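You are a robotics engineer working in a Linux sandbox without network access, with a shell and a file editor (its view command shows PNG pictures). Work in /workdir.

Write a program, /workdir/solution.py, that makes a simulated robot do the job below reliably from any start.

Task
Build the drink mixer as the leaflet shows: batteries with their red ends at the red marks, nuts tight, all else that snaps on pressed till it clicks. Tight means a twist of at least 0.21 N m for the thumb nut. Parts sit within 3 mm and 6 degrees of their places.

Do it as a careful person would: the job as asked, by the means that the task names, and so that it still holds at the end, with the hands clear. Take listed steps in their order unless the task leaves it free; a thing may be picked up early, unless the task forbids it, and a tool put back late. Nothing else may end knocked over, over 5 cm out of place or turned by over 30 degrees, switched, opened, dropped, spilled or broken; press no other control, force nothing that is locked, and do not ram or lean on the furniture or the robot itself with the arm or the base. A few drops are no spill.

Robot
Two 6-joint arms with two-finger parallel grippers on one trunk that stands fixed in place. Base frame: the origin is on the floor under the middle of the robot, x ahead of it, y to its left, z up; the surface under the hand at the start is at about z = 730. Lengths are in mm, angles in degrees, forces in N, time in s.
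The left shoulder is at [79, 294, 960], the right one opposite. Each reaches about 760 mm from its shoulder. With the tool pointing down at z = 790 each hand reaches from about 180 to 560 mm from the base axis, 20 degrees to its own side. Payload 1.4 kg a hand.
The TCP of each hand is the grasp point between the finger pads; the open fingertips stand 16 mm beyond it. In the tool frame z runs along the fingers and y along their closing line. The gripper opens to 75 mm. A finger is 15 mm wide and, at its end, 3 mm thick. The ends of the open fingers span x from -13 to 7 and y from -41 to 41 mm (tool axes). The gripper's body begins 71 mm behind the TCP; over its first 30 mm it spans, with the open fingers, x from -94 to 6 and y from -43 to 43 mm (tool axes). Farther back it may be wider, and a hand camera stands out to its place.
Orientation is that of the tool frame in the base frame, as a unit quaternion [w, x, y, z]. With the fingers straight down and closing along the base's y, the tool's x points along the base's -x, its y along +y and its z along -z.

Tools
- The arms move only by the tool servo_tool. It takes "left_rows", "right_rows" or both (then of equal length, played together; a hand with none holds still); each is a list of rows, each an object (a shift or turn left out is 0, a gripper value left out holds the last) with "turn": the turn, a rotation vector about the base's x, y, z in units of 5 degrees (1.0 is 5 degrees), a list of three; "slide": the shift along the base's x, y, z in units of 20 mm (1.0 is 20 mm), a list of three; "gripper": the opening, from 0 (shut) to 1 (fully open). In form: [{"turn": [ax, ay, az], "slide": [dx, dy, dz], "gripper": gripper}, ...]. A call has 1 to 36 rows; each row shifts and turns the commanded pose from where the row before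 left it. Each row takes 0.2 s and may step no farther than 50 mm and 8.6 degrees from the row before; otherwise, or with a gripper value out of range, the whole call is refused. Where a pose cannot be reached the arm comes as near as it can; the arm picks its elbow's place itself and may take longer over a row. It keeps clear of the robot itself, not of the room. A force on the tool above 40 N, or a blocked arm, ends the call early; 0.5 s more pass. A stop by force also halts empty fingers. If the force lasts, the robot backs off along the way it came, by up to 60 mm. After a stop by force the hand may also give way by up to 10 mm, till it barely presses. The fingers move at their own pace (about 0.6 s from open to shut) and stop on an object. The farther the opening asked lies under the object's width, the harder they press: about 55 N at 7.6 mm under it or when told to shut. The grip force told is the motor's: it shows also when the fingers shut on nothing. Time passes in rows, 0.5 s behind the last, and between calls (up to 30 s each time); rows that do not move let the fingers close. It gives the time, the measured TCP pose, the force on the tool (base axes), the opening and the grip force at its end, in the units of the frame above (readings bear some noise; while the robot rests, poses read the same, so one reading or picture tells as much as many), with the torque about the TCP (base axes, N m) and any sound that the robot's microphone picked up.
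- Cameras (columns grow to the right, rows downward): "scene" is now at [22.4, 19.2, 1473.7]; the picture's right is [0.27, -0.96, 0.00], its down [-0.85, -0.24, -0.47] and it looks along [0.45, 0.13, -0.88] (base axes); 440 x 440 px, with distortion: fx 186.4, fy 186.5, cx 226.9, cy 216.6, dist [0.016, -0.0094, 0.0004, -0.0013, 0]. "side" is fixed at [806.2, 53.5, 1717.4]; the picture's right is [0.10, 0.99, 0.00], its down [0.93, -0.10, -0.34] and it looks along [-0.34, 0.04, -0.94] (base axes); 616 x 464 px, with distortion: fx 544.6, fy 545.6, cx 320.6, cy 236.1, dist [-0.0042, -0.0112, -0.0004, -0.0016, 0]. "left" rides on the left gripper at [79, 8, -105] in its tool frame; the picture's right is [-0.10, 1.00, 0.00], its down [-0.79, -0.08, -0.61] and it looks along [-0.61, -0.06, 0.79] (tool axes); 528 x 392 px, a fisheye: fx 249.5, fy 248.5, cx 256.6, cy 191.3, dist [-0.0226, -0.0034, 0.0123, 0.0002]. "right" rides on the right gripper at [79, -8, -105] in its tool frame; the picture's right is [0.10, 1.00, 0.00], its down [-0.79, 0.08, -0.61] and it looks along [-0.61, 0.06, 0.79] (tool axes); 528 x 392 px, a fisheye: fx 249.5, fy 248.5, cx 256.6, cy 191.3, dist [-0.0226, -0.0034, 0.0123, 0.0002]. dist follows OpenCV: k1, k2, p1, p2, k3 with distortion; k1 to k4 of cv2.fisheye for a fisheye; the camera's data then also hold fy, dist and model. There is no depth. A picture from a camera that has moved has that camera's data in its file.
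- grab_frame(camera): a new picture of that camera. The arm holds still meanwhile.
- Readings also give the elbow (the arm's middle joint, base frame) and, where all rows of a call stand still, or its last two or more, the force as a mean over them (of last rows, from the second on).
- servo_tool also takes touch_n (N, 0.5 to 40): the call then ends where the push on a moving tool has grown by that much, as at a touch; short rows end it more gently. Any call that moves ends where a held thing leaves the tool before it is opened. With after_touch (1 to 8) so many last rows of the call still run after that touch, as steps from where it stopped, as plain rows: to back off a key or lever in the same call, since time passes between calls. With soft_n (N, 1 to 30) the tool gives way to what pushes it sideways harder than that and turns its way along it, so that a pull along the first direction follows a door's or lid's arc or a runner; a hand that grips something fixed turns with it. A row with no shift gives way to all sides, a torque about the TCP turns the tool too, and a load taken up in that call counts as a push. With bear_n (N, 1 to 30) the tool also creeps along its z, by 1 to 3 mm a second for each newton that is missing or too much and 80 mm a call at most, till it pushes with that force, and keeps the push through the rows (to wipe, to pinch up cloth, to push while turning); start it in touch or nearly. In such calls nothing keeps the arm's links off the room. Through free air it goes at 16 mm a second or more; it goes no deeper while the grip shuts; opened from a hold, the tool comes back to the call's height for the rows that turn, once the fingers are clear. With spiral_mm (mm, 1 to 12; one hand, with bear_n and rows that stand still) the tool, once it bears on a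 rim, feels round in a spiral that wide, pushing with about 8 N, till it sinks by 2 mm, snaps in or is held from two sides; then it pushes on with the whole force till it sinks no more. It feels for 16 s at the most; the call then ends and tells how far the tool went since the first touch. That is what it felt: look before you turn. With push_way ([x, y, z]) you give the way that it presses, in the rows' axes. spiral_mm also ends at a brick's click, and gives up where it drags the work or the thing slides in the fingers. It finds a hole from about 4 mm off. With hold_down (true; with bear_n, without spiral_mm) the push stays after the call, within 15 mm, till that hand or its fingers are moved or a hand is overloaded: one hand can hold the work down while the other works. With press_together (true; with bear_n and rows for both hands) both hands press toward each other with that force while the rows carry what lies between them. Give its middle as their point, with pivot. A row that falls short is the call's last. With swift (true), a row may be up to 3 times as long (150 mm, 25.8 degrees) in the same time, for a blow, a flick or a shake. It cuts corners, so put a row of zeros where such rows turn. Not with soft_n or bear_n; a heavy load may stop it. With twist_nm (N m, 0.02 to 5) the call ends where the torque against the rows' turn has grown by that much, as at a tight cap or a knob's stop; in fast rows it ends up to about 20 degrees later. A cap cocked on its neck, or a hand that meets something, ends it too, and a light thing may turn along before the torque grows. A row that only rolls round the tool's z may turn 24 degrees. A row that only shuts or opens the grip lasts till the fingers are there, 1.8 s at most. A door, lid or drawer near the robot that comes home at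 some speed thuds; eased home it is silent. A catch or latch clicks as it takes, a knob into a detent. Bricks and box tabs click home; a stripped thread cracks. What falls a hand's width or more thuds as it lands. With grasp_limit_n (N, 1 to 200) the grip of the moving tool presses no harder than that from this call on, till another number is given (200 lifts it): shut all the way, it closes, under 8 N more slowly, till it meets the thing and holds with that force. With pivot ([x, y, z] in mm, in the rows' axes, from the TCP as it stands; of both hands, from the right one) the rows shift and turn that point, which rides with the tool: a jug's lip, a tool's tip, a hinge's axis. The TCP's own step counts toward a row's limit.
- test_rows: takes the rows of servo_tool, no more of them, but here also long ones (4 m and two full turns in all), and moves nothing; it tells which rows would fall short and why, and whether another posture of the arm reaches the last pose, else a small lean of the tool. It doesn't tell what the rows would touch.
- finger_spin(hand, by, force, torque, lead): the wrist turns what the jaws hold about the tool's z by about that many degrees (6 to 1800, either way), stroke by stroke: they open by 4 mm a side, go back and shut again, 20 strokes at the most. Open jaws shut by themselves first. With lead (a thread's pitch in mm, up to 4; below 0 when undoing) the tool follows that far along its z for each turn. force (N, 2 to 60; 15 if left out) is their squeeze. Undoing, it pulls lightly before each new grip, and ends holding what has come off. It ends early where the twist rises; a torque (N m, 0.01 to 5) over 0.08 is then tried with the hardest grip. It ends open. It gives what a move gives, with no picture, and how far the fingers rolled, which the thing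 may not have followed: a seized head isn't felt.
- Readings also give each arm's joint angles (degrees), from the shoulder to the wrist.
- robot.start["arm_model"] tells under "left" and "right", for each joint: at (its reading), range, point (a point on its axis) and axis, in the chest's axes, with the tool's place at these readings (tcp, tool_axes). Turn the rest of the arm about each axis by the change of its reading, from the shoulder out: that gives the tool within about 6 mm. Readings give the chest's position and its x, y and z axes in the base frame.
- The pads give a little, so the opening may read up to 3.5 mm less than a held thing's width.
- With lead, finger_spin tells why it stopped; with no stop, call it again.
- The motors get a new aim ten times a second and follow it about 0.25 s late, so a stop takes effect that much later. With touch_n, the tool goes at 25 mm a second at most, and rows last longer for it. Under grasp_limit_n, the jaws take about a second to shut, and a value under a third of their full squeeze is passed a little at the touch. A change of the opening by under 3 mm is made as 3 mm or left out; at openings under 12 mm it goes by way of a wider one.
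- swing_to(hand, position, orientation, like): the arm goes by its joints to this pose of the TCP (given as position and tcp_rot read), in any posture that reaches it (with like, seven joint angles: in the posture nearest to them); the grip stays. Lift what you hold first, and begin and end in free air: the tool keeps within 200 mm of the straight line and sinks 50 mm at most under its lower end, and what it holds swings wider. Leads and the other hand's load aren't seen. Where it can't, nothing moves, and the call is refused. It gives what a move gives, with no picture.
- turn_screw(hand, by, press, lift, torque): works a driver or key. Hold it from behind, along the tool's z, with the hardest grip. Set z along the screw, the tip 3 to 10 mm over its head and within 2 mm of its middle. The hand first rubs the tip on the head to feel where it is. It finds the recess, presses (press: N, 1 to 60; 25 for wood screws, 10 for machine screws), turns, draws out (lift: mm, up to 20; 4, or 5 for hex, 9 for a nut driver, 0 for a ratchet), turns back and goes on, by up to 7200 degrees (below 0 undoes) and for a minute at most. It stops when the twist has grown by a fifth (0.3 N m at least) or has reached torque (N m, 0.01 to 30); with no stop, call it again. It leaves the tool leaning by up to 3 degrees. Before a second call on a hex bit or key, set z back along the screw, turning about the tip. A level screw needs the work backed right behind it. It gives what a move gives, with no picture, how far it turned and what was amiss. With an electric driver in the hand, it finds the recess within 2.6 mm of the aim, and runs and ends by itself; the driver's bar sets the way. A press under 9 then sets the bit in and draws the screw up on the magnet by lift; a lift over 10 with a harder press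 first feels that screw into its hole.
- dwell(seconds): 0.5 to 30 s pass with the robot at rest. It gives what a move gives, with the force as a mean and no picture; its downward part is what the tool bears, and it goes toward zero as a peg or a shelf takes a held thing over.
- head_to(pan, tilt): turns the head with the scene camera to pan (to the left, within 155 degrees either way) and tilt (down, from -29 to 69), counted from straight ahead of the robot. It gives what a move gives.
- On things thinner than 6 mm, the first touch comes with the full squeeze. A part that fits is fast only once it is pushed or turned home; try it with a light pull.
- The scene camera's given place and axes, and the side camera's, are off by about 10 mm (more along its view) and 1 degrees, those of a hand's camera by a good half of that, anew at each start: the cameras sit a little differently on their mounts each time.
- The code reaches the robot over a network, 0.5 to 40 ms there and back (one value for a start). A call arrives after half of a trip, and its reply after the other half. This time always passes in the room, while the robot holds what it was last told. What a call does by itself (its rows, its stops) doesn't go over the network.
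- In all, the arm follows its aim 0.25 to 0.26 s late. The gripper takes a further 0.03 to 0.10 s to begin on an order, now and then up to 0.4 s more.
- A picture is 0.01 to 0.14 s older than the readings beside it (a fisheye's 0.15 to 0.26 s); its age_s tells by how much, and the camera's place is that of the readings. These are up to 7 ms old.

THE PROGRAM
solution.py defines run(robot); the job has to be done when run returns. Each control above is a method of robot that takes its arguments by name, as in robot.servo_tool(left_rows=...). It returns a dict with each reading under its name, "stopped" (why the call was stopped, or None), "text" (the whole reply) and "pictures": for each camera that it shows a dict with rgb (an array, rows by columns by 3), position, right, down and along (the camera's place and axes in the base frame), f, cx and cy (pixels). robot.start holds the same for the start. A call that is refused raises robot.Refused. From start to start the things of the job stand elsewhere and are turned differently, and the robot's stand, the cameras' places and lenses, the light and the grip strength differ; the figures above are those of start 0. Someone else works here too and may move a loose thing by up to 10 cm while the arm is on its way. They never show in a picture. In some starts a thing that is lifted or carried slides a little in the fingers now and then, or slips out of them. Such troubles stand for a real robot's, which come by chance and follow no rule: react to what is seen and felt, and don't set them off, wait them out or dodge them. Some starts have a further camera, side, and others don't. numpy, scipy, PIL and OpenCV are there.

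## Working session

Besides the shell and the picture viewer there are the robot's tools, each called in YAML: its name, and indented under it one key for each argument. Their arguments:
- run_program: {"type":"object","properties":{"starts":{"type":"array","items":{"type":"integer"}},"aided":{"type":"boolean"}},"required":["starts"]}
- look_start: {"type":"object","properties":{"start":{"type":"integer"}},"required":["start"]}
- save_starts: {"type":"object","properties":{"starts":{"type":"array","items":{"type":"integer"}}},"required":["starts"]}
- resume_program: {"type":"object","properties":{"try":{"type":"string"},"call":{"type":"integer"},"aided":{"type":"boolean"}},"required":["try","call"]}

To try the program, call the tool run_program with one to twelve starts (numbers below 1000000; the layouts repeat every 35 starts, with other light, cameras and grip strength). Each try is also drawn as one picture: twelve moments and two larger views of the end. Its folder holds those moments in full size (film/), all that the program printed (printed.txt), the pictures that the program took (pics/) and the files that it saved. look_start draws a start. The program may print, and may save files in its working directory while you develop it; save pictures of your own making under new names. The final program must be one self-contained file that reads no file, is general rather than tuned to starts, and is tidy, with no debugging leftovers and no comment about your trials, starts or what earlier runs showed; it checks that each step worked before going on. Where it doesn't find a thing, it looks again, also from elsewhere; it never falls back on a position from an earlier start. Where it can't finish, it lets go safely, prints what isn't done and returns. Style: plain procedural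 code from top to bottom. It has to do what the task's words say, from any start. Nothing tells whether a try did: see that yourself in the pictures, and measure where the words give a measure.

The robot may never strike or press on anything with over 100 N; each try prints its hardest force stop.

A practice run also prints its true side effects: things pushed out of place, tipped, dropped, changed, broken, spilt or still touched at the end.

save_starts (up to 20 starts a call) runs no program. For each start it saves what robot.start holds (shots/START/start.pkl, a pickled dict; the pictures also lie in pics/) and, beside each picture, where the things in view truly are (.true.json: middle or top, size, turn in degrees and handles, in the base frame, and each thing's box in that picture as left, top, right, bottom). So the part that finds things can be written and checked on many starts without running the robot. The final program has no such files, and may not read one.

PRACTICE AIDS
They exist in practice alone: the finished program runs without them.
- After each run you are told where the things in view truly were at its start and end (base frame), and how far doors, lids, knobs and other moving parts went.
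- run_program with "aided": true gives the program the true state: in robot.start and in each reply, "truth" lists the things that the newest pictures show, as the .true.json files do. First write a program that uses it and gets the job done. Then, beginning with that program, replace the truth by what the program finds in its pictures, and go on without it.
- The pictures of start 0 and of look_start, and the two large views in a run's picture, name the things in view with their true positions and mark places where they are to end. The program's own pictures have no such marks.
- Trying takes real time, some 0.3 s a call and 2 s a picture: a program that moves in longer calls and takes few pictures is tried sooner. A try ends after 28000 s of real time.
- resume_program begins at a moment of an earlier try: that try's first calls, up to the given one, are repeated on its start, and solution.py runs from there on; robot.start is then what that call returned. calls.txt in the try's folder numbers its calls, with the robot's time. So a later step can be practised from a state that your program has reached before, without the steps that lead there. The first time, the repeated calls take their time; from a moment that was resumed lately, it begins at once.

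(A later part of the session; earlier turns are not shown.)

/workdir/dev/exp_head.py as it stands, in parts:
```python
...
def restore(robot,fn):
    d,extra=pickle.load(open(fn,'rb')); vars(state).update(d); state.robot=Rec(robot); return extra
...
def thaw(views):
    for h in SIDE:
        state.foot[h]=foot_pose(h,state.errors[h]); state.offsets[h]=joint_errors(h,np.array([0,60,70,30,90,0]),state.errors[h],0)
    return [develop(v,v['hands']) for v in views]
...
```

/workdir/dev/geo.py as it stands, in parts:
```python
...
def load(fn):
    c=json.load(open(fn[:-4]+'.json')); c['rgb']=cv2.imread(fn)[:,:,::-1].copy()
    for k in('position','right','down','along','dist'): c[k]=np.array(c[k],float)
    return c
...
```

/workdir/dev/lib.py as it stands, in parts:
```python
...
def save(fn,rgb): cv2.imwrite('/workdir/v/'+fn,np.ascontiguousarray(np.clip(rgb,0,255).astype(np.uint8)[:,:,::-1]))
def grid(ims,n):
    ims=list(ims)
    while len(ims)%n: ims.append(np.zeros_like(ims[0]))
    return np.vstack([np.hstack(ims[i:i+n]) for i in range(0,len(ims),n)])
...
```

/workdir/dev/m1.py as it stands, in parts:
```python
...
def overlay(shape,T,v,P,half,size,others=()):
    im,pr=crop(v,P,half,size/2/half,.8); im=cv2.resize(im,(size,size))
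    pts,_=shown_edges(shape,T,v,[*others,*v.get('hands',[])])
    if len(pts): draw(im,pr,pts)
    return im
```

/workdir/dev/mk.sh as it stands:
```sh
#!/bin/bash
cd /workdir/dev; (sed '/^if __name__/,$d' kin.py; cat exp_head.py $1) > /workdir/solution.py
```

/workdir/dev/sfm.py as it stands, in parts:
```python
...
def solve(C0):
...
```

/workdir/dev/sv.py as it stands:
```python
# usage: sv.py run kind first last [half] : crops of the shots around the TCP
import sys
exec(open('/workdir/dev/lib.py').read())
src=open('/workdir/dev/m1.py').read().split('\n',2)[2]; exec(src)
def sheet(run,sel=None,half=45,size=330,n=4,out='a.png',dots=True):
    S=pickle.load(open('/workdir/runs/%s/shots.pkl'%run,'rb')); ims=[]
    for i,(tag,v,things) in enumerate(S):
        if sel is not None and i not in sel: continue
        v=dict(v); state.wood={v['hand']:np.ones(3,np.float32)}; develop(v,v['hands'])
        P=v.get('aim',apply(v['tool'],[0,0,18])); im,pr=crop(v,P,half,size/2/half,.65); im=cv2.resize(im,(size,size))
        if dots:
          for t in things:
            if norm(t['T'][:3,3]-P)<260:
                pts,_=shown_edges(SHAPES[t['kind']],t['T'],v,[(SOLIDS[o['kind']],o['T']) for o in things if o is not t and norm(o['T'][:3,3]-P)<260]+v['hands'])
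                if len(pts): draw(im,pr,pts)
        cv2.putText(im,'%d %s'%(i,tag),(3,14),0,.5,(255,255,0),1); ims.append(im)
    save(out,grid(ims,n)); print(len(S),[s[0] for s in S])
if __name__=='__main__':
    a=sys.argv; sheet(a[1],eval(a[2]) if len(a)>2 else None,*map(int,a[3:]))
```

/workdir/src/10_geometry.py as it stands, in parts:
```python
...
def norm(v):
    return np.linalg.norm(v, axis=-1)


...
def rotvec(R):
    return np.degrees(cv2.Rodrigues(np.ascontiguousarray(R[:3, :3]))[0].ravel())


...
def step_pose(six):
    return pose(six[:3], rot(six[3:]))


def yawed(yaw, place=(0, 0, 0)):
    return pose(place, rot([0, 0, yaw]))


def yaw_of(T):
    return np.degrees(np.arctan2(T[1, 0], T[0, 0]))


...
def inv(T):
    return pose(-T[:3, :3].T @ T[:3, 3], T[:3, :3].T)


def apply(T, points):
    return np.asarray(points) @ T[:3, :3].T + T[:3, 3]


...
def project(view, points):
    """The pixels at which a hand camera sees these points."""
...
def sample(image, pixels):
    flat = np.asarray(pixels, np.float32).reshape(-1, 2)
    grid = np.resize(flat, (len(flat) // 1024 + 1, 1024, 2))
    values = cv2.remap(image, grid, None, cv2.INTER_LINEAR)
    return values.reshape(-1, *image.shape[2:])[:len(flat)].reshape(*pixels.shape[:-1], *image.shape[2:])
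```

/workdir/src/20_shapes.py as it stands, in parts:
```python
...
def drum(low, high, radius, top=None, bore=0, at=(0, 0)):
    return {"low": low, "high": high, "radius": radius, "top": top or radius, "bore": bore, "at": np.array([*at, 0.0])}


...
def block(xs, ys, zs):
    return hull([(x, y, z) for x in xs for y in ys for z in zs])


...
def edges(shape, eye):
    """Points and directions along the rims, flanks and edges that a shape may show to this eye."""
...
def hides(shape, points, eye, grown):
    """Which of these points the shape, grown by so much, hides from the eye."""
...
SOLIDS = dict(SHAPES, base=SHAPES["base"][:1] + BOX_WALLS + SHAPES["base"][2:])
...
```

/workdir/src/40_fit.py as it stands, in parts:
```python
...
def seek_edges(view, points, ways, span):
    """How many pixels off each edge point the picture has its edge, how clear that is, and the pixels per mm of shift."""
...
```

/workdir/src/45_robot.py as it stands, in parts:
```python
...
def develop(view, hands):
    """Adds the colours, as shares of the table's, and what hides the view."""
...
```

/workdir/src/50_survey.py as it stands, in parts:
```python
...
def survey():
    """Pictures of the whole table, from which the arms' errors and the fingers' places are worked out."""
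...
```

View /workdir/v/a.png

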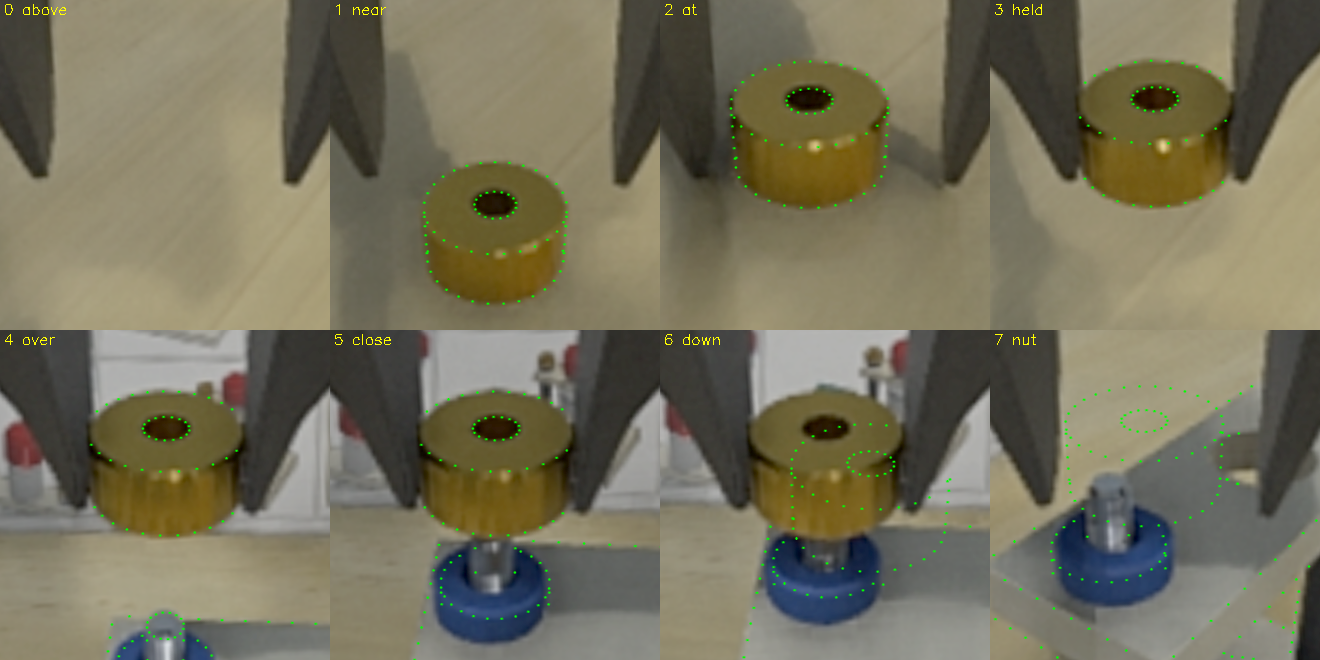

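```bash
cd /workdir && cat > dev/bundle.py <<'E'
exec(open('/workdir/dev/sv.py').read().split("if __name__")[0]); exec(open('/workdir/dev/exp_head.py').read())
class R: start=None; Refused=None
def bundle(make,p,free,items,spread=(1.5,1.5,1.5,.3,.3,.5),spans=(3,2,2,1.5,1.5,1.5),report=True):
    """items: [view,T,others]; each view has its own pose of the shape"""
    p=dict(p); moved=[np.zeros(6) for _ in items]; n=len(free); S=np.diag(np.power(spread,-2.))
    for span in spans:
        sh=make(**p); shs=[make(**{**p,f:p[f]+1e-4}) for f in free]; data=[]
        for (v,T0,others),m in zip(items,moved):
            T=T0@step_pose(m); eye=apply(inv(T),v['T'][:3,3]); E=edges(sh,eye); P=apply(T,E[:,:3]); Wd=E[:,3:]@T[:3,:3].T
            k=~hides(sh,E[:,:3],eye,-.25)&(sample(v['field'],project(v,P))>.99)
            for o,pl in [*others,*v['hands']]:
                if k.any(): k[k]=~hides(o,apply(inv(pl),P[k]),apply(inv(pl),v['T'][:3,3]),1)
            if k.sum()<10: data.append(None); continue
            off,cl,sl=seek_edges(v,P[k],Wd[k],span); s=sl@T[:3,:3]; cols=[]
            for f,s2 in zip(free,shs):
                E2=edges(s2,eye)
                if len(E2)!=len(E): E2=E+(E-edges(make(**{**p,f:p[f]-1e-4}),eye))
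                cols.append((((E2[k,:3]-E[k,:3])/1e-4)*s).sum(1))
            data.append([np.array(cols).T.reshape(k.sum(),n),np.c_[s,np.radians(np.cross(E[k,:3],s))],off,cl,np.zeros(6),E[k]])
        st=np.zeros(n)
        for sc in (span,span/2,span/3,span/4):
            H=np.eye(n)*.5; g=np.zeros(n); keep=[]
            for d,m in zip(data,moved):
                if d is None: continue
                A,Bm,off,cl,x,_=d; w=cl/(1+((off-A@st-Bm@x)/sc)**2); C=np.linalg.inv((Bm.T*w)@Bm+S); AB=(A.T*w)@Bm; b=Bm.T@(w*off)-S@m
                H+=(A.T*w)@A-AB@C@AB.T; g+=A.T@(w*off)-AB@C@b; keep.append((d,C,AB,b))
            st=np.linalg.solve(H,g)
            for d,C,AB,b in keep: d[4]=C@(b-AB.T@st)
        for f,x in zip(free,st): p[f]+=x
        for d,m in zip(data,moved):
            if d is not None: m+=d[4]
    sd=np.sqrt(np.diag(np.linalg.inv(H))) if n else []
    ms=[np.mean(d[3]*np.exp(-((d[2]-d[0]@st-d[1]@d[4])/.8)**2)) if d is not None else 0 for d in data]
    if report: print({f:'%.2f(%.2f)'%(p[f],s) for f,s in zip(free,sd)},'match %.3f'%np.mean(ms))
    return p,[it[1]@step_pose(m) for it,m in zip(items,moved)],ms
def load_shots(runs,tags):
    out=[]
    for run in runs:
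        for tag,v,things in pickle.load(open('/workdir/runs/%s/shots.pkl'%run,'rb')):
            if tag in tags and things: out.append((run,tag,develop(dict(v),v['hands']),things))
    return out
E
cat > /tmp/b.py <<'E'
exec(open('/workdir/dev/bundle.py').read())
views=thaw(restore(R,'runs/008_start2/survey.pkl')['views']); th2=pickle.load(open('dev/things2.pkl','rb'))
def make(x0,x1,y,z0,z1,bx0,bx1,by,bz,pr,pz,sr,sz,sx,sy,rr,rb,rz,rx,p0,p1):
    return [block((x0,x1),(-y,y),(z0,z1)),block((bx0,bx1),(-by,by),(24,bz)),drum(24,pz,pr,at=(p0,0)),drum(24,pz,pr,at=(p1,0)),drum(24,sz,sr,at=(sx,sy)),drum(24,rz,rr,bore=rb,at=(rx,0))]
p=dict(x0=-130,x1=130,y=72,z0=3,z1=24,bx0=-114.3,bx1=-57.7,by=57,bz=43,pr=3.8,pz=170,sr=2.9,sz=32.7,sx=-26,sy=-50,rr=34.7,rb=32.5,rz=28,rx=50,p0=-4,p1=104)
sh=load_shots(['012_start2','013_start2','014_start2','016_start2','017_start2','018_start2'],('over','close','after','b'))
items=[[v,t[0]['T'],[(SOLIDS[o['kind']],o['T']) for o in t[1:] if norm(o['T'][:2,3]-t[0]['T'][:2,3])<200]] for run,tag,v,t in sh]
oth=[(SOLIDS[o['kind']],o['T']) for o in th2[1:]]
sv=[[v,th2[0]['T'],oth] for v in views]
print(len(items))
free=[k for k in p if k not in('p0','p1','pz')]
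p1,Ts,ms=bundle(make,p,free,items+sv)
print('survey-only, tight poses'); bundle(make,p1,[k for k in p if k not in('p0',)],sv,(.3,.3,.3,.05,.05,.05))
for (run,tag,v,t),T,m in list(zip(sh,Ts,ms))[::4]: print(run,tag,v['hand'],T[:3,3],rotvec(T@inv(yawed(yaw_of(T)))),'%.2f'%m)
print(np.array([T[2,3] for T in Ts[len(items):]]))
ims=[]
for i in (8,len(items)-7,len(items)-2):
    for P in ([-110,-50,24],[104,-40,24],[-4,0,165],[50,0,24]): ims.append(overlay(make(**p1),Ts[i],items[i][0],apply(Ts[i],P),15 if P[2]>100 else 45,330,items[i][2]))
save('a.png',grid(ims,4))
E
python3 /tmp/b.py
```

```text
56
{'x0': '-129.78(0.11)', 'x1': '129.86(0.10)', 'y': '71.60(0.05)', 'z0': '2.90(0.13)', 'z1': '23.04(0.07)', 'bx0': '-115.23(0.10)', 'bx1': '-57.48(0.08)', 'by': '57.85(0.05)', 'bz': '41.90(0.07)', 'pr': '3.81(0.02)', 'sr': '2.85(0.09)', 'sz': '32.70(1.41)', 'sx': '-25.96(0.17)', 'sy': '-50.16(0.12)', 'rr': '33.71(0.04)', 'rb': '33.78(0.05)', 'rz': '27.29(0.07)', 'rx': '49.79(0.06)'} match 0.542
survey-only, tight poses
{'x0': '-129.38(0.15)', 'x1': '129.80(0.13)', 'y': '71.83(0.09)', 'z0': '5.22(0.33)', 'z1': '23.12(0.15)', 'bx0': '-114.04(0.13)', 'bx1': '-57.90(0.13)', 'by': '56.74(0.11)', 'bz': '43.35(0.15)', 'pr': '3.67(0.05)', 'pz': '169.84(0.16)', 'sr': '2.85(0.20)', 'sz': '32.70(1.41)', 'sx': '-25.86(0.31)', 'sy': '-49.75(0.26)', 'rr': '33.75(0.07)', 'rb': '33.70(0.09)', 'rz': '27.98(0.12)', 'rx': '50.23(0.10)', 'p1': '104.12(0.12)'} match 0.505
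012_start2 over left [493.6   6.3 728.8] [0.  0.1 0. ] 0.60
012_start2 close left [493.2   5.9 728.8] [-0.3  0.4 -0. ] 0.60
013_start2 after left [493.1   7.6 728.2] [0.9 0.7 0. ] 0.38
013_start2 over left [494.1   6.1 729. ] [ 0.1 -0.3 -0. ] 0.60
014_start2 close left [493.6   5.7 729.1] [-0.2  0.3 -0. ] 0.59
014_start2 after left [494.4   6.8 729.7] [-0.   0.6  0. ] 0.56
014_start2 over left [492.    5.  728.3] [-0.2 -0.2  0. ] 0.50
014_start2 close left [493.5   4.3 725.4] [-0.3  0.1 -0. ] 0.59
014_start2 after left [491.5   8.  729.1] [-0.1 -0.4  0. ] 0.47
016_start2 b left [424.7  15.2 729.2] [-0.  -0.1  0. ] 0.58
017_start2 close left [424.5  18.  729.3] [-0.  0. -0.] 0.41
017_start2 after right [426.3  15.9 730. ] [ 0.  -0.1 -0. ] 0.56
017_start2 over right [424.4  15.8 729.1] [0.  0.3 0. ] 0.67
017_start2 close left [426.5  15.9 728.5] [ 0.  -0.2 -0. ] 0.45
[730.  729.5 729.1 728.2 728.7 728.5 728.2 728.  728.6 728.1 728.6 729.1 729.5 729.9 729.1 729.3 729.2 729.3 729.8 729.2 729.  729.1 728.8 729.1]
```

View /workdir/v/a.png

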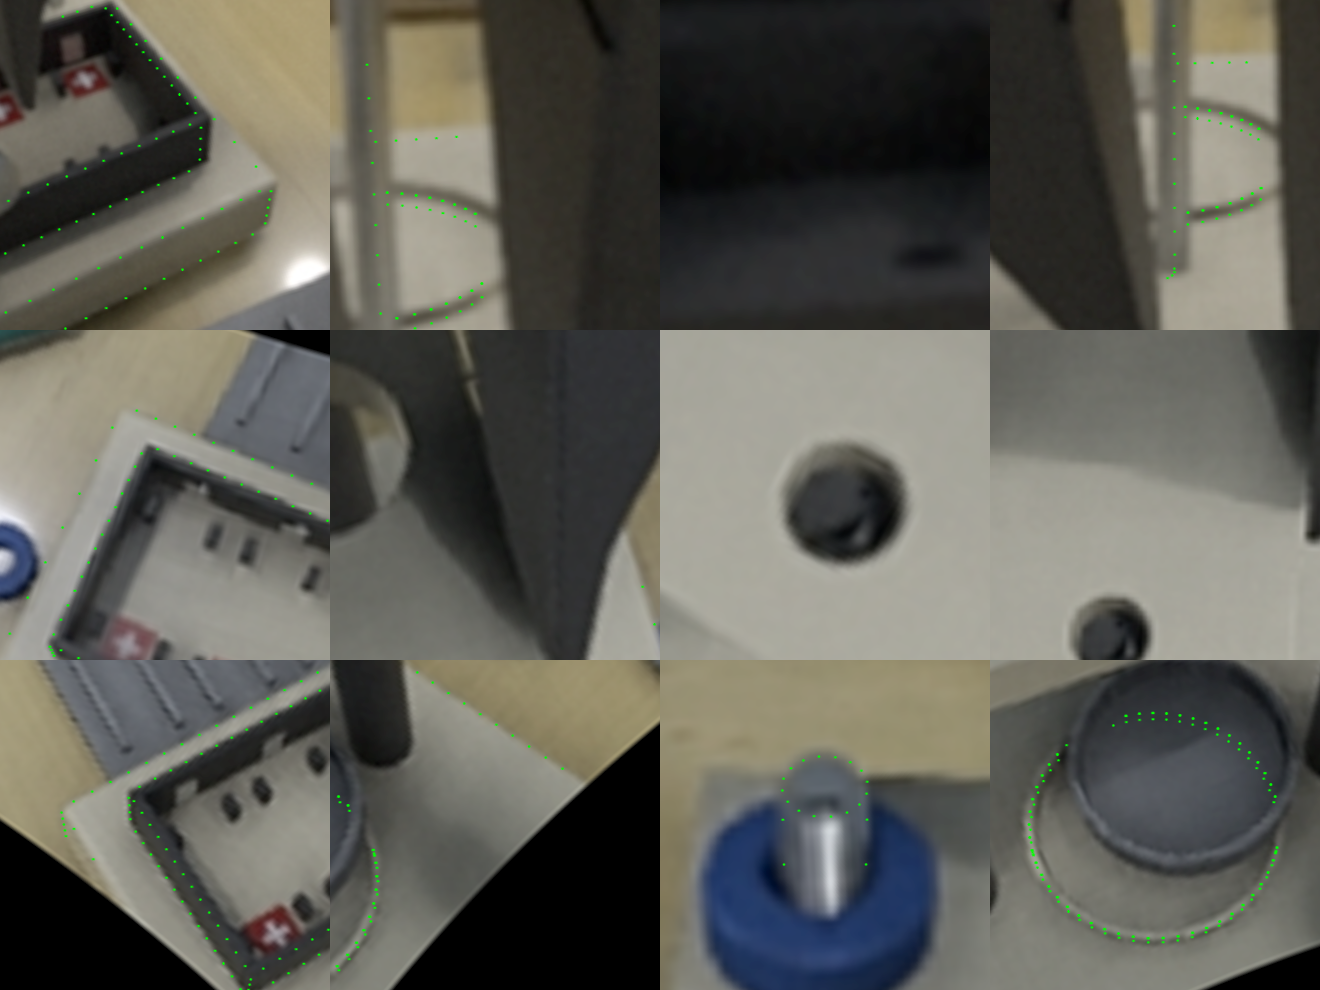

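```bash
cd /workdir; ls; wc -l src/*.py dev/*.py; cat mk.sh
```

```text
__pycache__
dev
mk.sh
pics
runs
shots
solution.py
src
start0
v
   11 src/00_head.py
  155 src/10_geometry.py
  131 src/20_shapes.py
  144 src/30_calibrate.py
   84 src/40_fit.py
  136 src/45_robot.py
   56 src/50_survey.py
  147 src/60_paths.py
   63 src/65_holds.py
   41 dev/bundle.py
   26 dev/e1.py
   37 dev/e2.py
   29 dev/e3.py
    5 dev/e4.py
   31 dev/e5.py
   21 dev/e6.py
   20 dev/e7.py
   28 dev/exp_head.py
   49 dev/geo.py
   48 dev/kin.py
   18 dev/layouts.py
   25 dev/lib.py
   81 dev/m1.py
  129 dev/p1.py
   88 dev/sfm.py
   19 dev/sv.py
   19 dev/t1.py
   23 dev/t2.py
    5 dev/t3.py
   30 dev/t4.py
   17 dev/t5.py
   10 dev/t6.py
   25 dev/t7.py
   20 dev/t8.py
   23 dev/t9.py
    9 dev/tops.py
 1803 total
#!/bin/bash
# usage: mk.sh [dev files]  -> solution.py
cd /workdir; for f in src/*.py "$@"; do cat $f; echo; echo; done | cat -s > solution.py; python3 -m py_compile solution.py
```

```bash
cd /workdir; cat src/00_head.py src/10_geometry.py src/20_shapes.py
```

```text
"""Builds the drink mixer as its leaflet shows."""
import math
from types import SimpleNamespace

import cv2
import numpy as np
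from scipy import ndimage, sparse
from scipy.spatial import ConvexHull
from scipy.spatial.transform import Rotation


# ---------------------------------------------------------------- geometry

TABLE = 730.0
UP = np.array([0.0, 0.0, 1.0])
DOWN = np.diag([-1.0, 1.0, -1.0])
SIDE = {"left": 1, "right": -1}
OTHER = {"left": "right", "right": "left"}
JOINT_LOW = np.array([-148.0, -88, 22, -88, 2, -118])
JOINT_HIGH = np.array([173.0, 118, 175, 88, 178, 118])
UPPER_ARM, FOREARM = 264.0, np.hypot(245, 60)
STIFFNESS = np.array([80.0, 80, 80, 10, 10, 10])


def norm(v):
    return np.linalg.norm(v, axis=-1)


def unit(v):
    return v / (norm(v)[..., None] + 1e-12)


def wrap(angle, period=360):
    return (angle + period / 2) % period - period / 2


def rot(vector):
    """The rotation matrix of a rotation vector in degrees."""
    return cv2.Rodrigues(np.radians(np.array(vector, float)))[0]


def rotvec(R):
    return np.degrees(cv2.Rodrigues(np.ascontiguousarray(R[:3, :3]))[0].ravel())


def pose(place=(0, 0, 0), R=np.eye(3)):
    T = np.eye(4)
    T[:3, :3], T[:3, 3] = R, place
    return T


def step_pose(six):
    return pose(six[:3], rot(six[3:]))


def yawed(yaw, place=(0, 0, 0)):
    return pose(place, rot([0, 0, yaw]))


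def yaw_of(T):
    return np.degrees(np.arctan2(T[1, 0], T[0, 0]))


def tilt_of(T):
    return np.degrees(np.arccos(np.clip(T[2, 2], -1, 1)))


def inv(T):
    return pose(-T[:3, :3].T @ T[:3, 3], T[:3, :3].T)


def apply(T, points):
    return np.asarray(points) @ T[:3, :3].T + T[:3, 3]


def shifted(T, by):
    return pose(T[:3, 3] + by, T[:3, :3])


def raised(T, by):
    return shifted(T, UP * by)


def gap(A, B):
    """The shift and the turn, in base axes, that lead from pose A to pose B."""
    return B[:3, 3] - A[:3, 3], rotvec(B[:3, :3] @ A[:3, :3].T)


def between(A, B, share):
    shift, turn = gap(A, B)
    return pose(A[:3, 3] + shift * share, rot(turn * share) @ A[:3, :3])


def pointing(heading, tilt, roll=0):
    """Tool axes: fingers down, tilted up toward the heading, then rolled about themselves."""
    return rot([0, 0, heading]) @ rot([0, -tilt, 0]) @ rot([0, 0, roll]) @ DOWN


def bearing(hand, place):
    """The heading from a hand's shoulder to a place."""
    return np.degrees(np.arctan2(place[1] - 300 * SIDE[hand], place[0] - 60))


def reach(hand, place):
    return np.hypot(place[1] - 300 * SIDE[hand], place[0] - 60)


def forward(hand, q):
    """The tool's pose at these joint angles, and each joint's place and axis."""
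    s = SIDE[hand]
    T = pose([60, 300 * s, 960])
    links = ([0, 0, 0], [20, 0, 0], [0, 0, 264], [245, 0, 60], [0, 0, -74], [0, 0, 0])
    axes = np.array([[0, 0, -s], [0, 1, 0], [0, 1, 0], [0, 1, 0], [s, 0, 0], [0, 0, s]], float)
    places, directions = [], []
    for link, axis, angle in zip(links, axes, q - np.array([0, 0, 90, 90, 90, 0])):
        T = T @ pose(link, rot(axis * angle))
        places.append(T[:3, 3])
        directions.append(T[:3, :3] @ axis)
    return T @ pose([-44, 0, -166.3], DOWN), np.array(places), np.array(directions)


def inverse(hand, T):
    """The joint angles for a tool pose; beyond its reach the arm comes out straight."""
    s = SIDE[hand]
    wrist = T[:3, 3] - T[:3, :3] @ [44, 0, 166.3] - [60, 300 * s, 960]
    heading = math.atan2(wrist[1], wrist[0])
    M = rot([0, 0, -math.degrees(heading)]) @ T[:3, :3] @ DOWN
    pitch, sway, roll = math.atan2(M[0, 2], M[2, 2]), math.asin(max(-1, min(1, -M[1, 2]))), math.atan2(M[1, 0], M[1, 1])
    out = math.hypot(wrist[0], wrist[1]) + 74 * math.sin(pitch) - 20
    up = wrist[2] + 74 * math.cos(pitch)
    bend = math.acos(max(-1, min(1, (out ** 2 + up ** 2 - UPPER_ARM ** 2 - FOREARM ** 2) / (2 * UPPER_ARM * FOREARM))))
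    shoulder = math.atan2(out, up) - math.atan2(FOREARM * math.sin(bend), UPPER_ARM + FOREARM * math.cos(bend))
    elbow = bend + math.atan2(60, 245)
    return np.degrees([-s * heading, shoulder, elbow, pitch + math.pi - shoulder - elbow, math.pi / 2 + s * sway, s * roll])


def joint_room(q):
    return min((q - JOINT_LOW).min(), (JOINT_HIGH - q).min())


def project(view, points):
    """The pixels at which a hand camera sees these points."""
    p = (np.asarray(points) - view["T"][:3, 3]) @ view["T"][:3, :3]
    r = np.hypot(p[..., 0], p[..., 1]) + 1e-9
    angle = np.arctan2(r, p[..., 2])
    a2, k = np.minimum(angle * angle, 2.0), view["dist"]
    scale = angle * (1 + a2 * (k[0] + a2 * (k[1] + a2 * (k[2] + a2 * k[3])))) / r
    return p[..., :2] * scale[..., None] * view["focal"] + view["centre"]


def lens_rays(view, pixels):
    """The directions, in the camera's axes, in which these pixels look."""
    p = (np.asarray(pixels, float) - view["centre"]) / view["focal"]
    r = norm(p) + 1e-9
    angle, k = r, view["dist"]
    for _ in range(6):
        a2 = angle * angle
        angle = r / (1 + a2 * (k[0] + a2 * (k[1] + a2 * (k[2] + a2 * k[3]))))
    return np.concatenate([p * (np.sin(angle) / r)[..., None], np.cos(angle)[..., None]], -1)


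def sample(image, pixels):
    flat = np.asarray(pixels, np.float32).reshape(-1, 2)
    grid = np.resize(flat, (len(flat) // 1024 + 1, 1024, 2))
    values = cv2.remap(image, grid, None, cv2.INTER_LINEAR)
    return values.reshape(-1, *image.shape[2:])[:len(flat)].reshape(*pixels.shape[:-1], *image.shape[2:])
# ---------------------------------------------------------------- shapes
# A shape is a list of pieces: upright drums, which may taper and have a bore, and convex blocks.

def drum(low, high, radius, top=None, bore=0, at=(0, 0)):
    return {"low": low, "high": high, "radius": radius, "top": top or radius, "bore": bore, "at": np.array([*at, 0.0])}


def hull(corners):
    corners = np.array(corners, float)
    return {"corners": corners, "planes": np.unique(ConvexHull(corners).equations.round(5), axis=0)}


def block(xs, ys, zs):
    return hull([(x, y, z) for x in xs for y in ys for z in zs])


def circle(radius, z, count):
    angles = 2 * np.pi * (np.arange(count) + 0.5) / count
    return np.c_[radius * np.cos(angles), radius * np.sin(angles), np.full(count, z)]


def line(start, end, spacing):
    """Points along a straight edge, clear of its ends, each with the edge's direction."""
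    count = int(np.clip(norm(end - start) / spacing, 2, 24))
    return np.c_[start + np.outer((np.arange(count) + 0.7) / (count + 0.4), end - start), np.tile(unit(end - start), (count, 1))]


def edges(shape, eye):
    """Points and directions along the rims, flanks and edges that a shape may show to this eye."""
    found = []
    for piece in shape:
        if "planes" in piece:
            found += [line(piece["corners"][k], piece["corners"][k + bit], 4) for k in range(8) for bit in (1, 2, 4) if not k & bit]
            continue
        for radius, z in ((piece["radius"], piece["low"]), (piece["top"], piece["high"]), (piece["bore"], piece["high"])):
            if radius > 3:
                rim = circle(radius, z, int(12 + radius * 1.3))
                found.append(np.c_[rim + piece["at"], unit(np.cross(UP, rim))])
        toward, slope = eye - piece["at"], (piece["top"] - piece["radius"]) / (piece["high"] - piece["low"])
        opening = (piece["radius"] + slope * (toward[2] - piece["low"])) / (norm(toward[:2]) + 1e-6)
        if abs(opening) < 0.9 and piece["high"] - piece["low"] > 3:
            for angle in math.atan2(toward[1], toward[0]) + np.array([-1, 1]) * math.acos(opening):
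                out = np.array([math.cos(angle), math.sin(angle), 0])
                found.append(line(piece["at"] + out * piece["radius"] + UP * piece["low"],
                                  piece["at"] + out * piece["top"] + UP * piece["high"], 2.5))
    return np.vstack(found)


def hides(shape, points, eye, grown):
    """Which of these points the shape, grown by so much, hides from the eye."""
    hidden, way = np.zeros(len(points), bool), eye - points + 1e-7
    for piece in shape:
        if "planes" in piece:
            normals = piece["planes"][:, :3]
            rate = way @ normals.T
            crossing = (grown - piece["planes"][:, 3] - points @ normals.T) / rate
            hidden |= np.where(rate < 0, crossing, 0).max(1).clip(0) < np.where(rate > 0, crossing, 1).min(1).clip(None, 1)
            continue
        p = points - piece["at"]
        first, last = np.sort((np.array([[piece["low"] - grown], [piece["high"] + grown]]) - p[:, 2]) / way[:, 2], 0).clip(0, 1)
        slope = (piece["top"] - piece["radius"]) / (piece["high"] - piece["low"])
        radius, rate = piece["radius"] + grown + slope * (p[:, 2] - piece["low"]), slope * way[:, 2]
        nearest = (radius * rate - (p[:, :2] * way[:, :2]).sum(1)) / np.maximum((way[:, :2] ** 2).sum(1) - rate ** 2, 1e-6)
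        shares = np.array([first, last, nearest.clip(first, last)])
        off = norm(p[:, :2] + shares[..., None] * way[:, :2])
        hidden |= (first < last) & (off < radius + rate * shares).any(0) & (off.max(0) > piece["bore"] - grown)
    return hidden


def finger_tips(hand, width):
    """The ends of both fingers as a hand's camera sees them; one is thicker, mirrored between the hands."""
    tips = []
    for side, front, thick in ((SIDE[hand], 4, 6.2), (-SIDE[hand], 7, 4.2)):
        tips.append(hull([(x, side * (width / 2 + outer * (thick - 0.18 * z)), z) for z, back in ((15.5, -6.5), (-10, -26.5))
                          for outer in (0, 1) for x in (back, front if outer else 6)]))
    return tips


def finger(side, width):
    sections = ((16, -7, 3.3), (0, -19, 5.5), (-22, -38, 11), (-58, -86, 25.5), (-71, -92, 25.5))
    return [hull([(x, side * (width / 2 + y), z) for z, back, thick in pair for x in (back, 7) for y in (0, thick)])
            for pair in zip(sections, sections[1:])]


PALM = [block((-94, 8), (-44, 44), (-101, -60)), drum(-200, -101, 31, at=(-44, 0))]
CAMERA = [block((68, 100), (-24, 24), (-130, -96)), block((-15, 70), (-11, 11), (-128, -112))]


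def gripper(width):
    return finger(1, width) + finger(-1, width) + PALM


SHAPES = {
    "base": [block((-130, 130), (-72, 72), (3, 24)), block((-114.3, -57.7), (-57, 57), (24, 43)),
             drum(24, 170, 3.8, at=(-4, 0)), drum(24, 170, 3.8, at=(104, 0)),
             drum(24, 32.7, 2.9, at=(-26, -50)), drum(24, 28, 34.7, bore=32.5, at=(50, 0))],
    "battery": [drum(-25, 24, 7)],
    "knob": [drum(0, 11, 10.4), drum(11, 16.6, 10.4, 8.6)],
    "cover": [block((-32.2, 32.2), (-61, 61), (0, 6.8)), block((-5.6, 5.6), (-21.2, 21.2), (6.8, 19.3))],
    "dish": [drum(0.8, 11.5, 30.3, bore=27.5)],
    "beaker": [drum(1, 89.8, 26.3, 27.6)],
    "sleeve": [drum(0.5, 113, 8.7, bore=4.3)],
    "bridge": [block((-67.7, 67.7), (-21.8, 21.8), (0, 12.3)), drum(12.2, 12.3, 12.5),
               drum(12.2, 12.3, 4.6, at=(-54, 0)), drum(12.2, 12.3, 4.6, at=(54, 0))],
    "ring": [drum(0.2, 7.5, 10.6, bore=4.4)],
    "nut": [drum(0.8, 13.5, 13.6, bore=4)],
    "whisk": [drum(1, 6.5, 10.5), drum(6.5, 90.7, 2), drum(90.7, 100.2, 11.4), drum(100.2, 110.6, 14.9)],
    "motor": [drum(0, 40.2, 19.8)],
    "cap": [drum(0, 28, 24.2), drum(28, 36.2, 24.2, 21)],
}
BOX_WALLS = [block(xs, ys, (24, 43)) for xs, ys in (((-114.3, -112.3), (-57, 57)), ((-59.7, -57.7), (-57, 57)),
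                                                   ((-114.3, -57.7), (-57, -55)), ((-114.3, -57.7), (55, 57)))]
SOLIDS = dict(SHAPES, base=SHAPES["base"][:1] + BOX_WALLS + SHAPES["base"][2:])


def surface(shape, spacing):
    """Points all over a shape's skin."""
    points = []
    for piece in shape:
        if "planes" in piece:
            for a, b, c in piece["corners"][ConvexHull(piece["corners"]).simplices]:
                count = math.ceil(max(norm(b - a), norm(c - a), norm(c - b)) / spacing)
                i, j = np.triu_indices(count + 1)
                points.append(a + (np.outer(i, b - a) + np.outer(count - j, c - a)) / count)
            continue
        outline = np.array([(0, piece["low"]), (piece["radius"], piece["low"]), (piece["top"], piece["high"]), (0, piece["high"])])
        for start, end in zip(outline, outline[1:]):
            for radius, z in np.linspace(start, end, math.ceil(norm(end - start) / spacing) + 1):
                points.append(circle(radius, z, math.ceil(6.3 * radius / spacing) + 1) + piece["at"])
    points = np.vstack(points)
    return points[np.unique(np.round(points / (0.7 * spacing)), axis=0, return_index=True)[1]]
```

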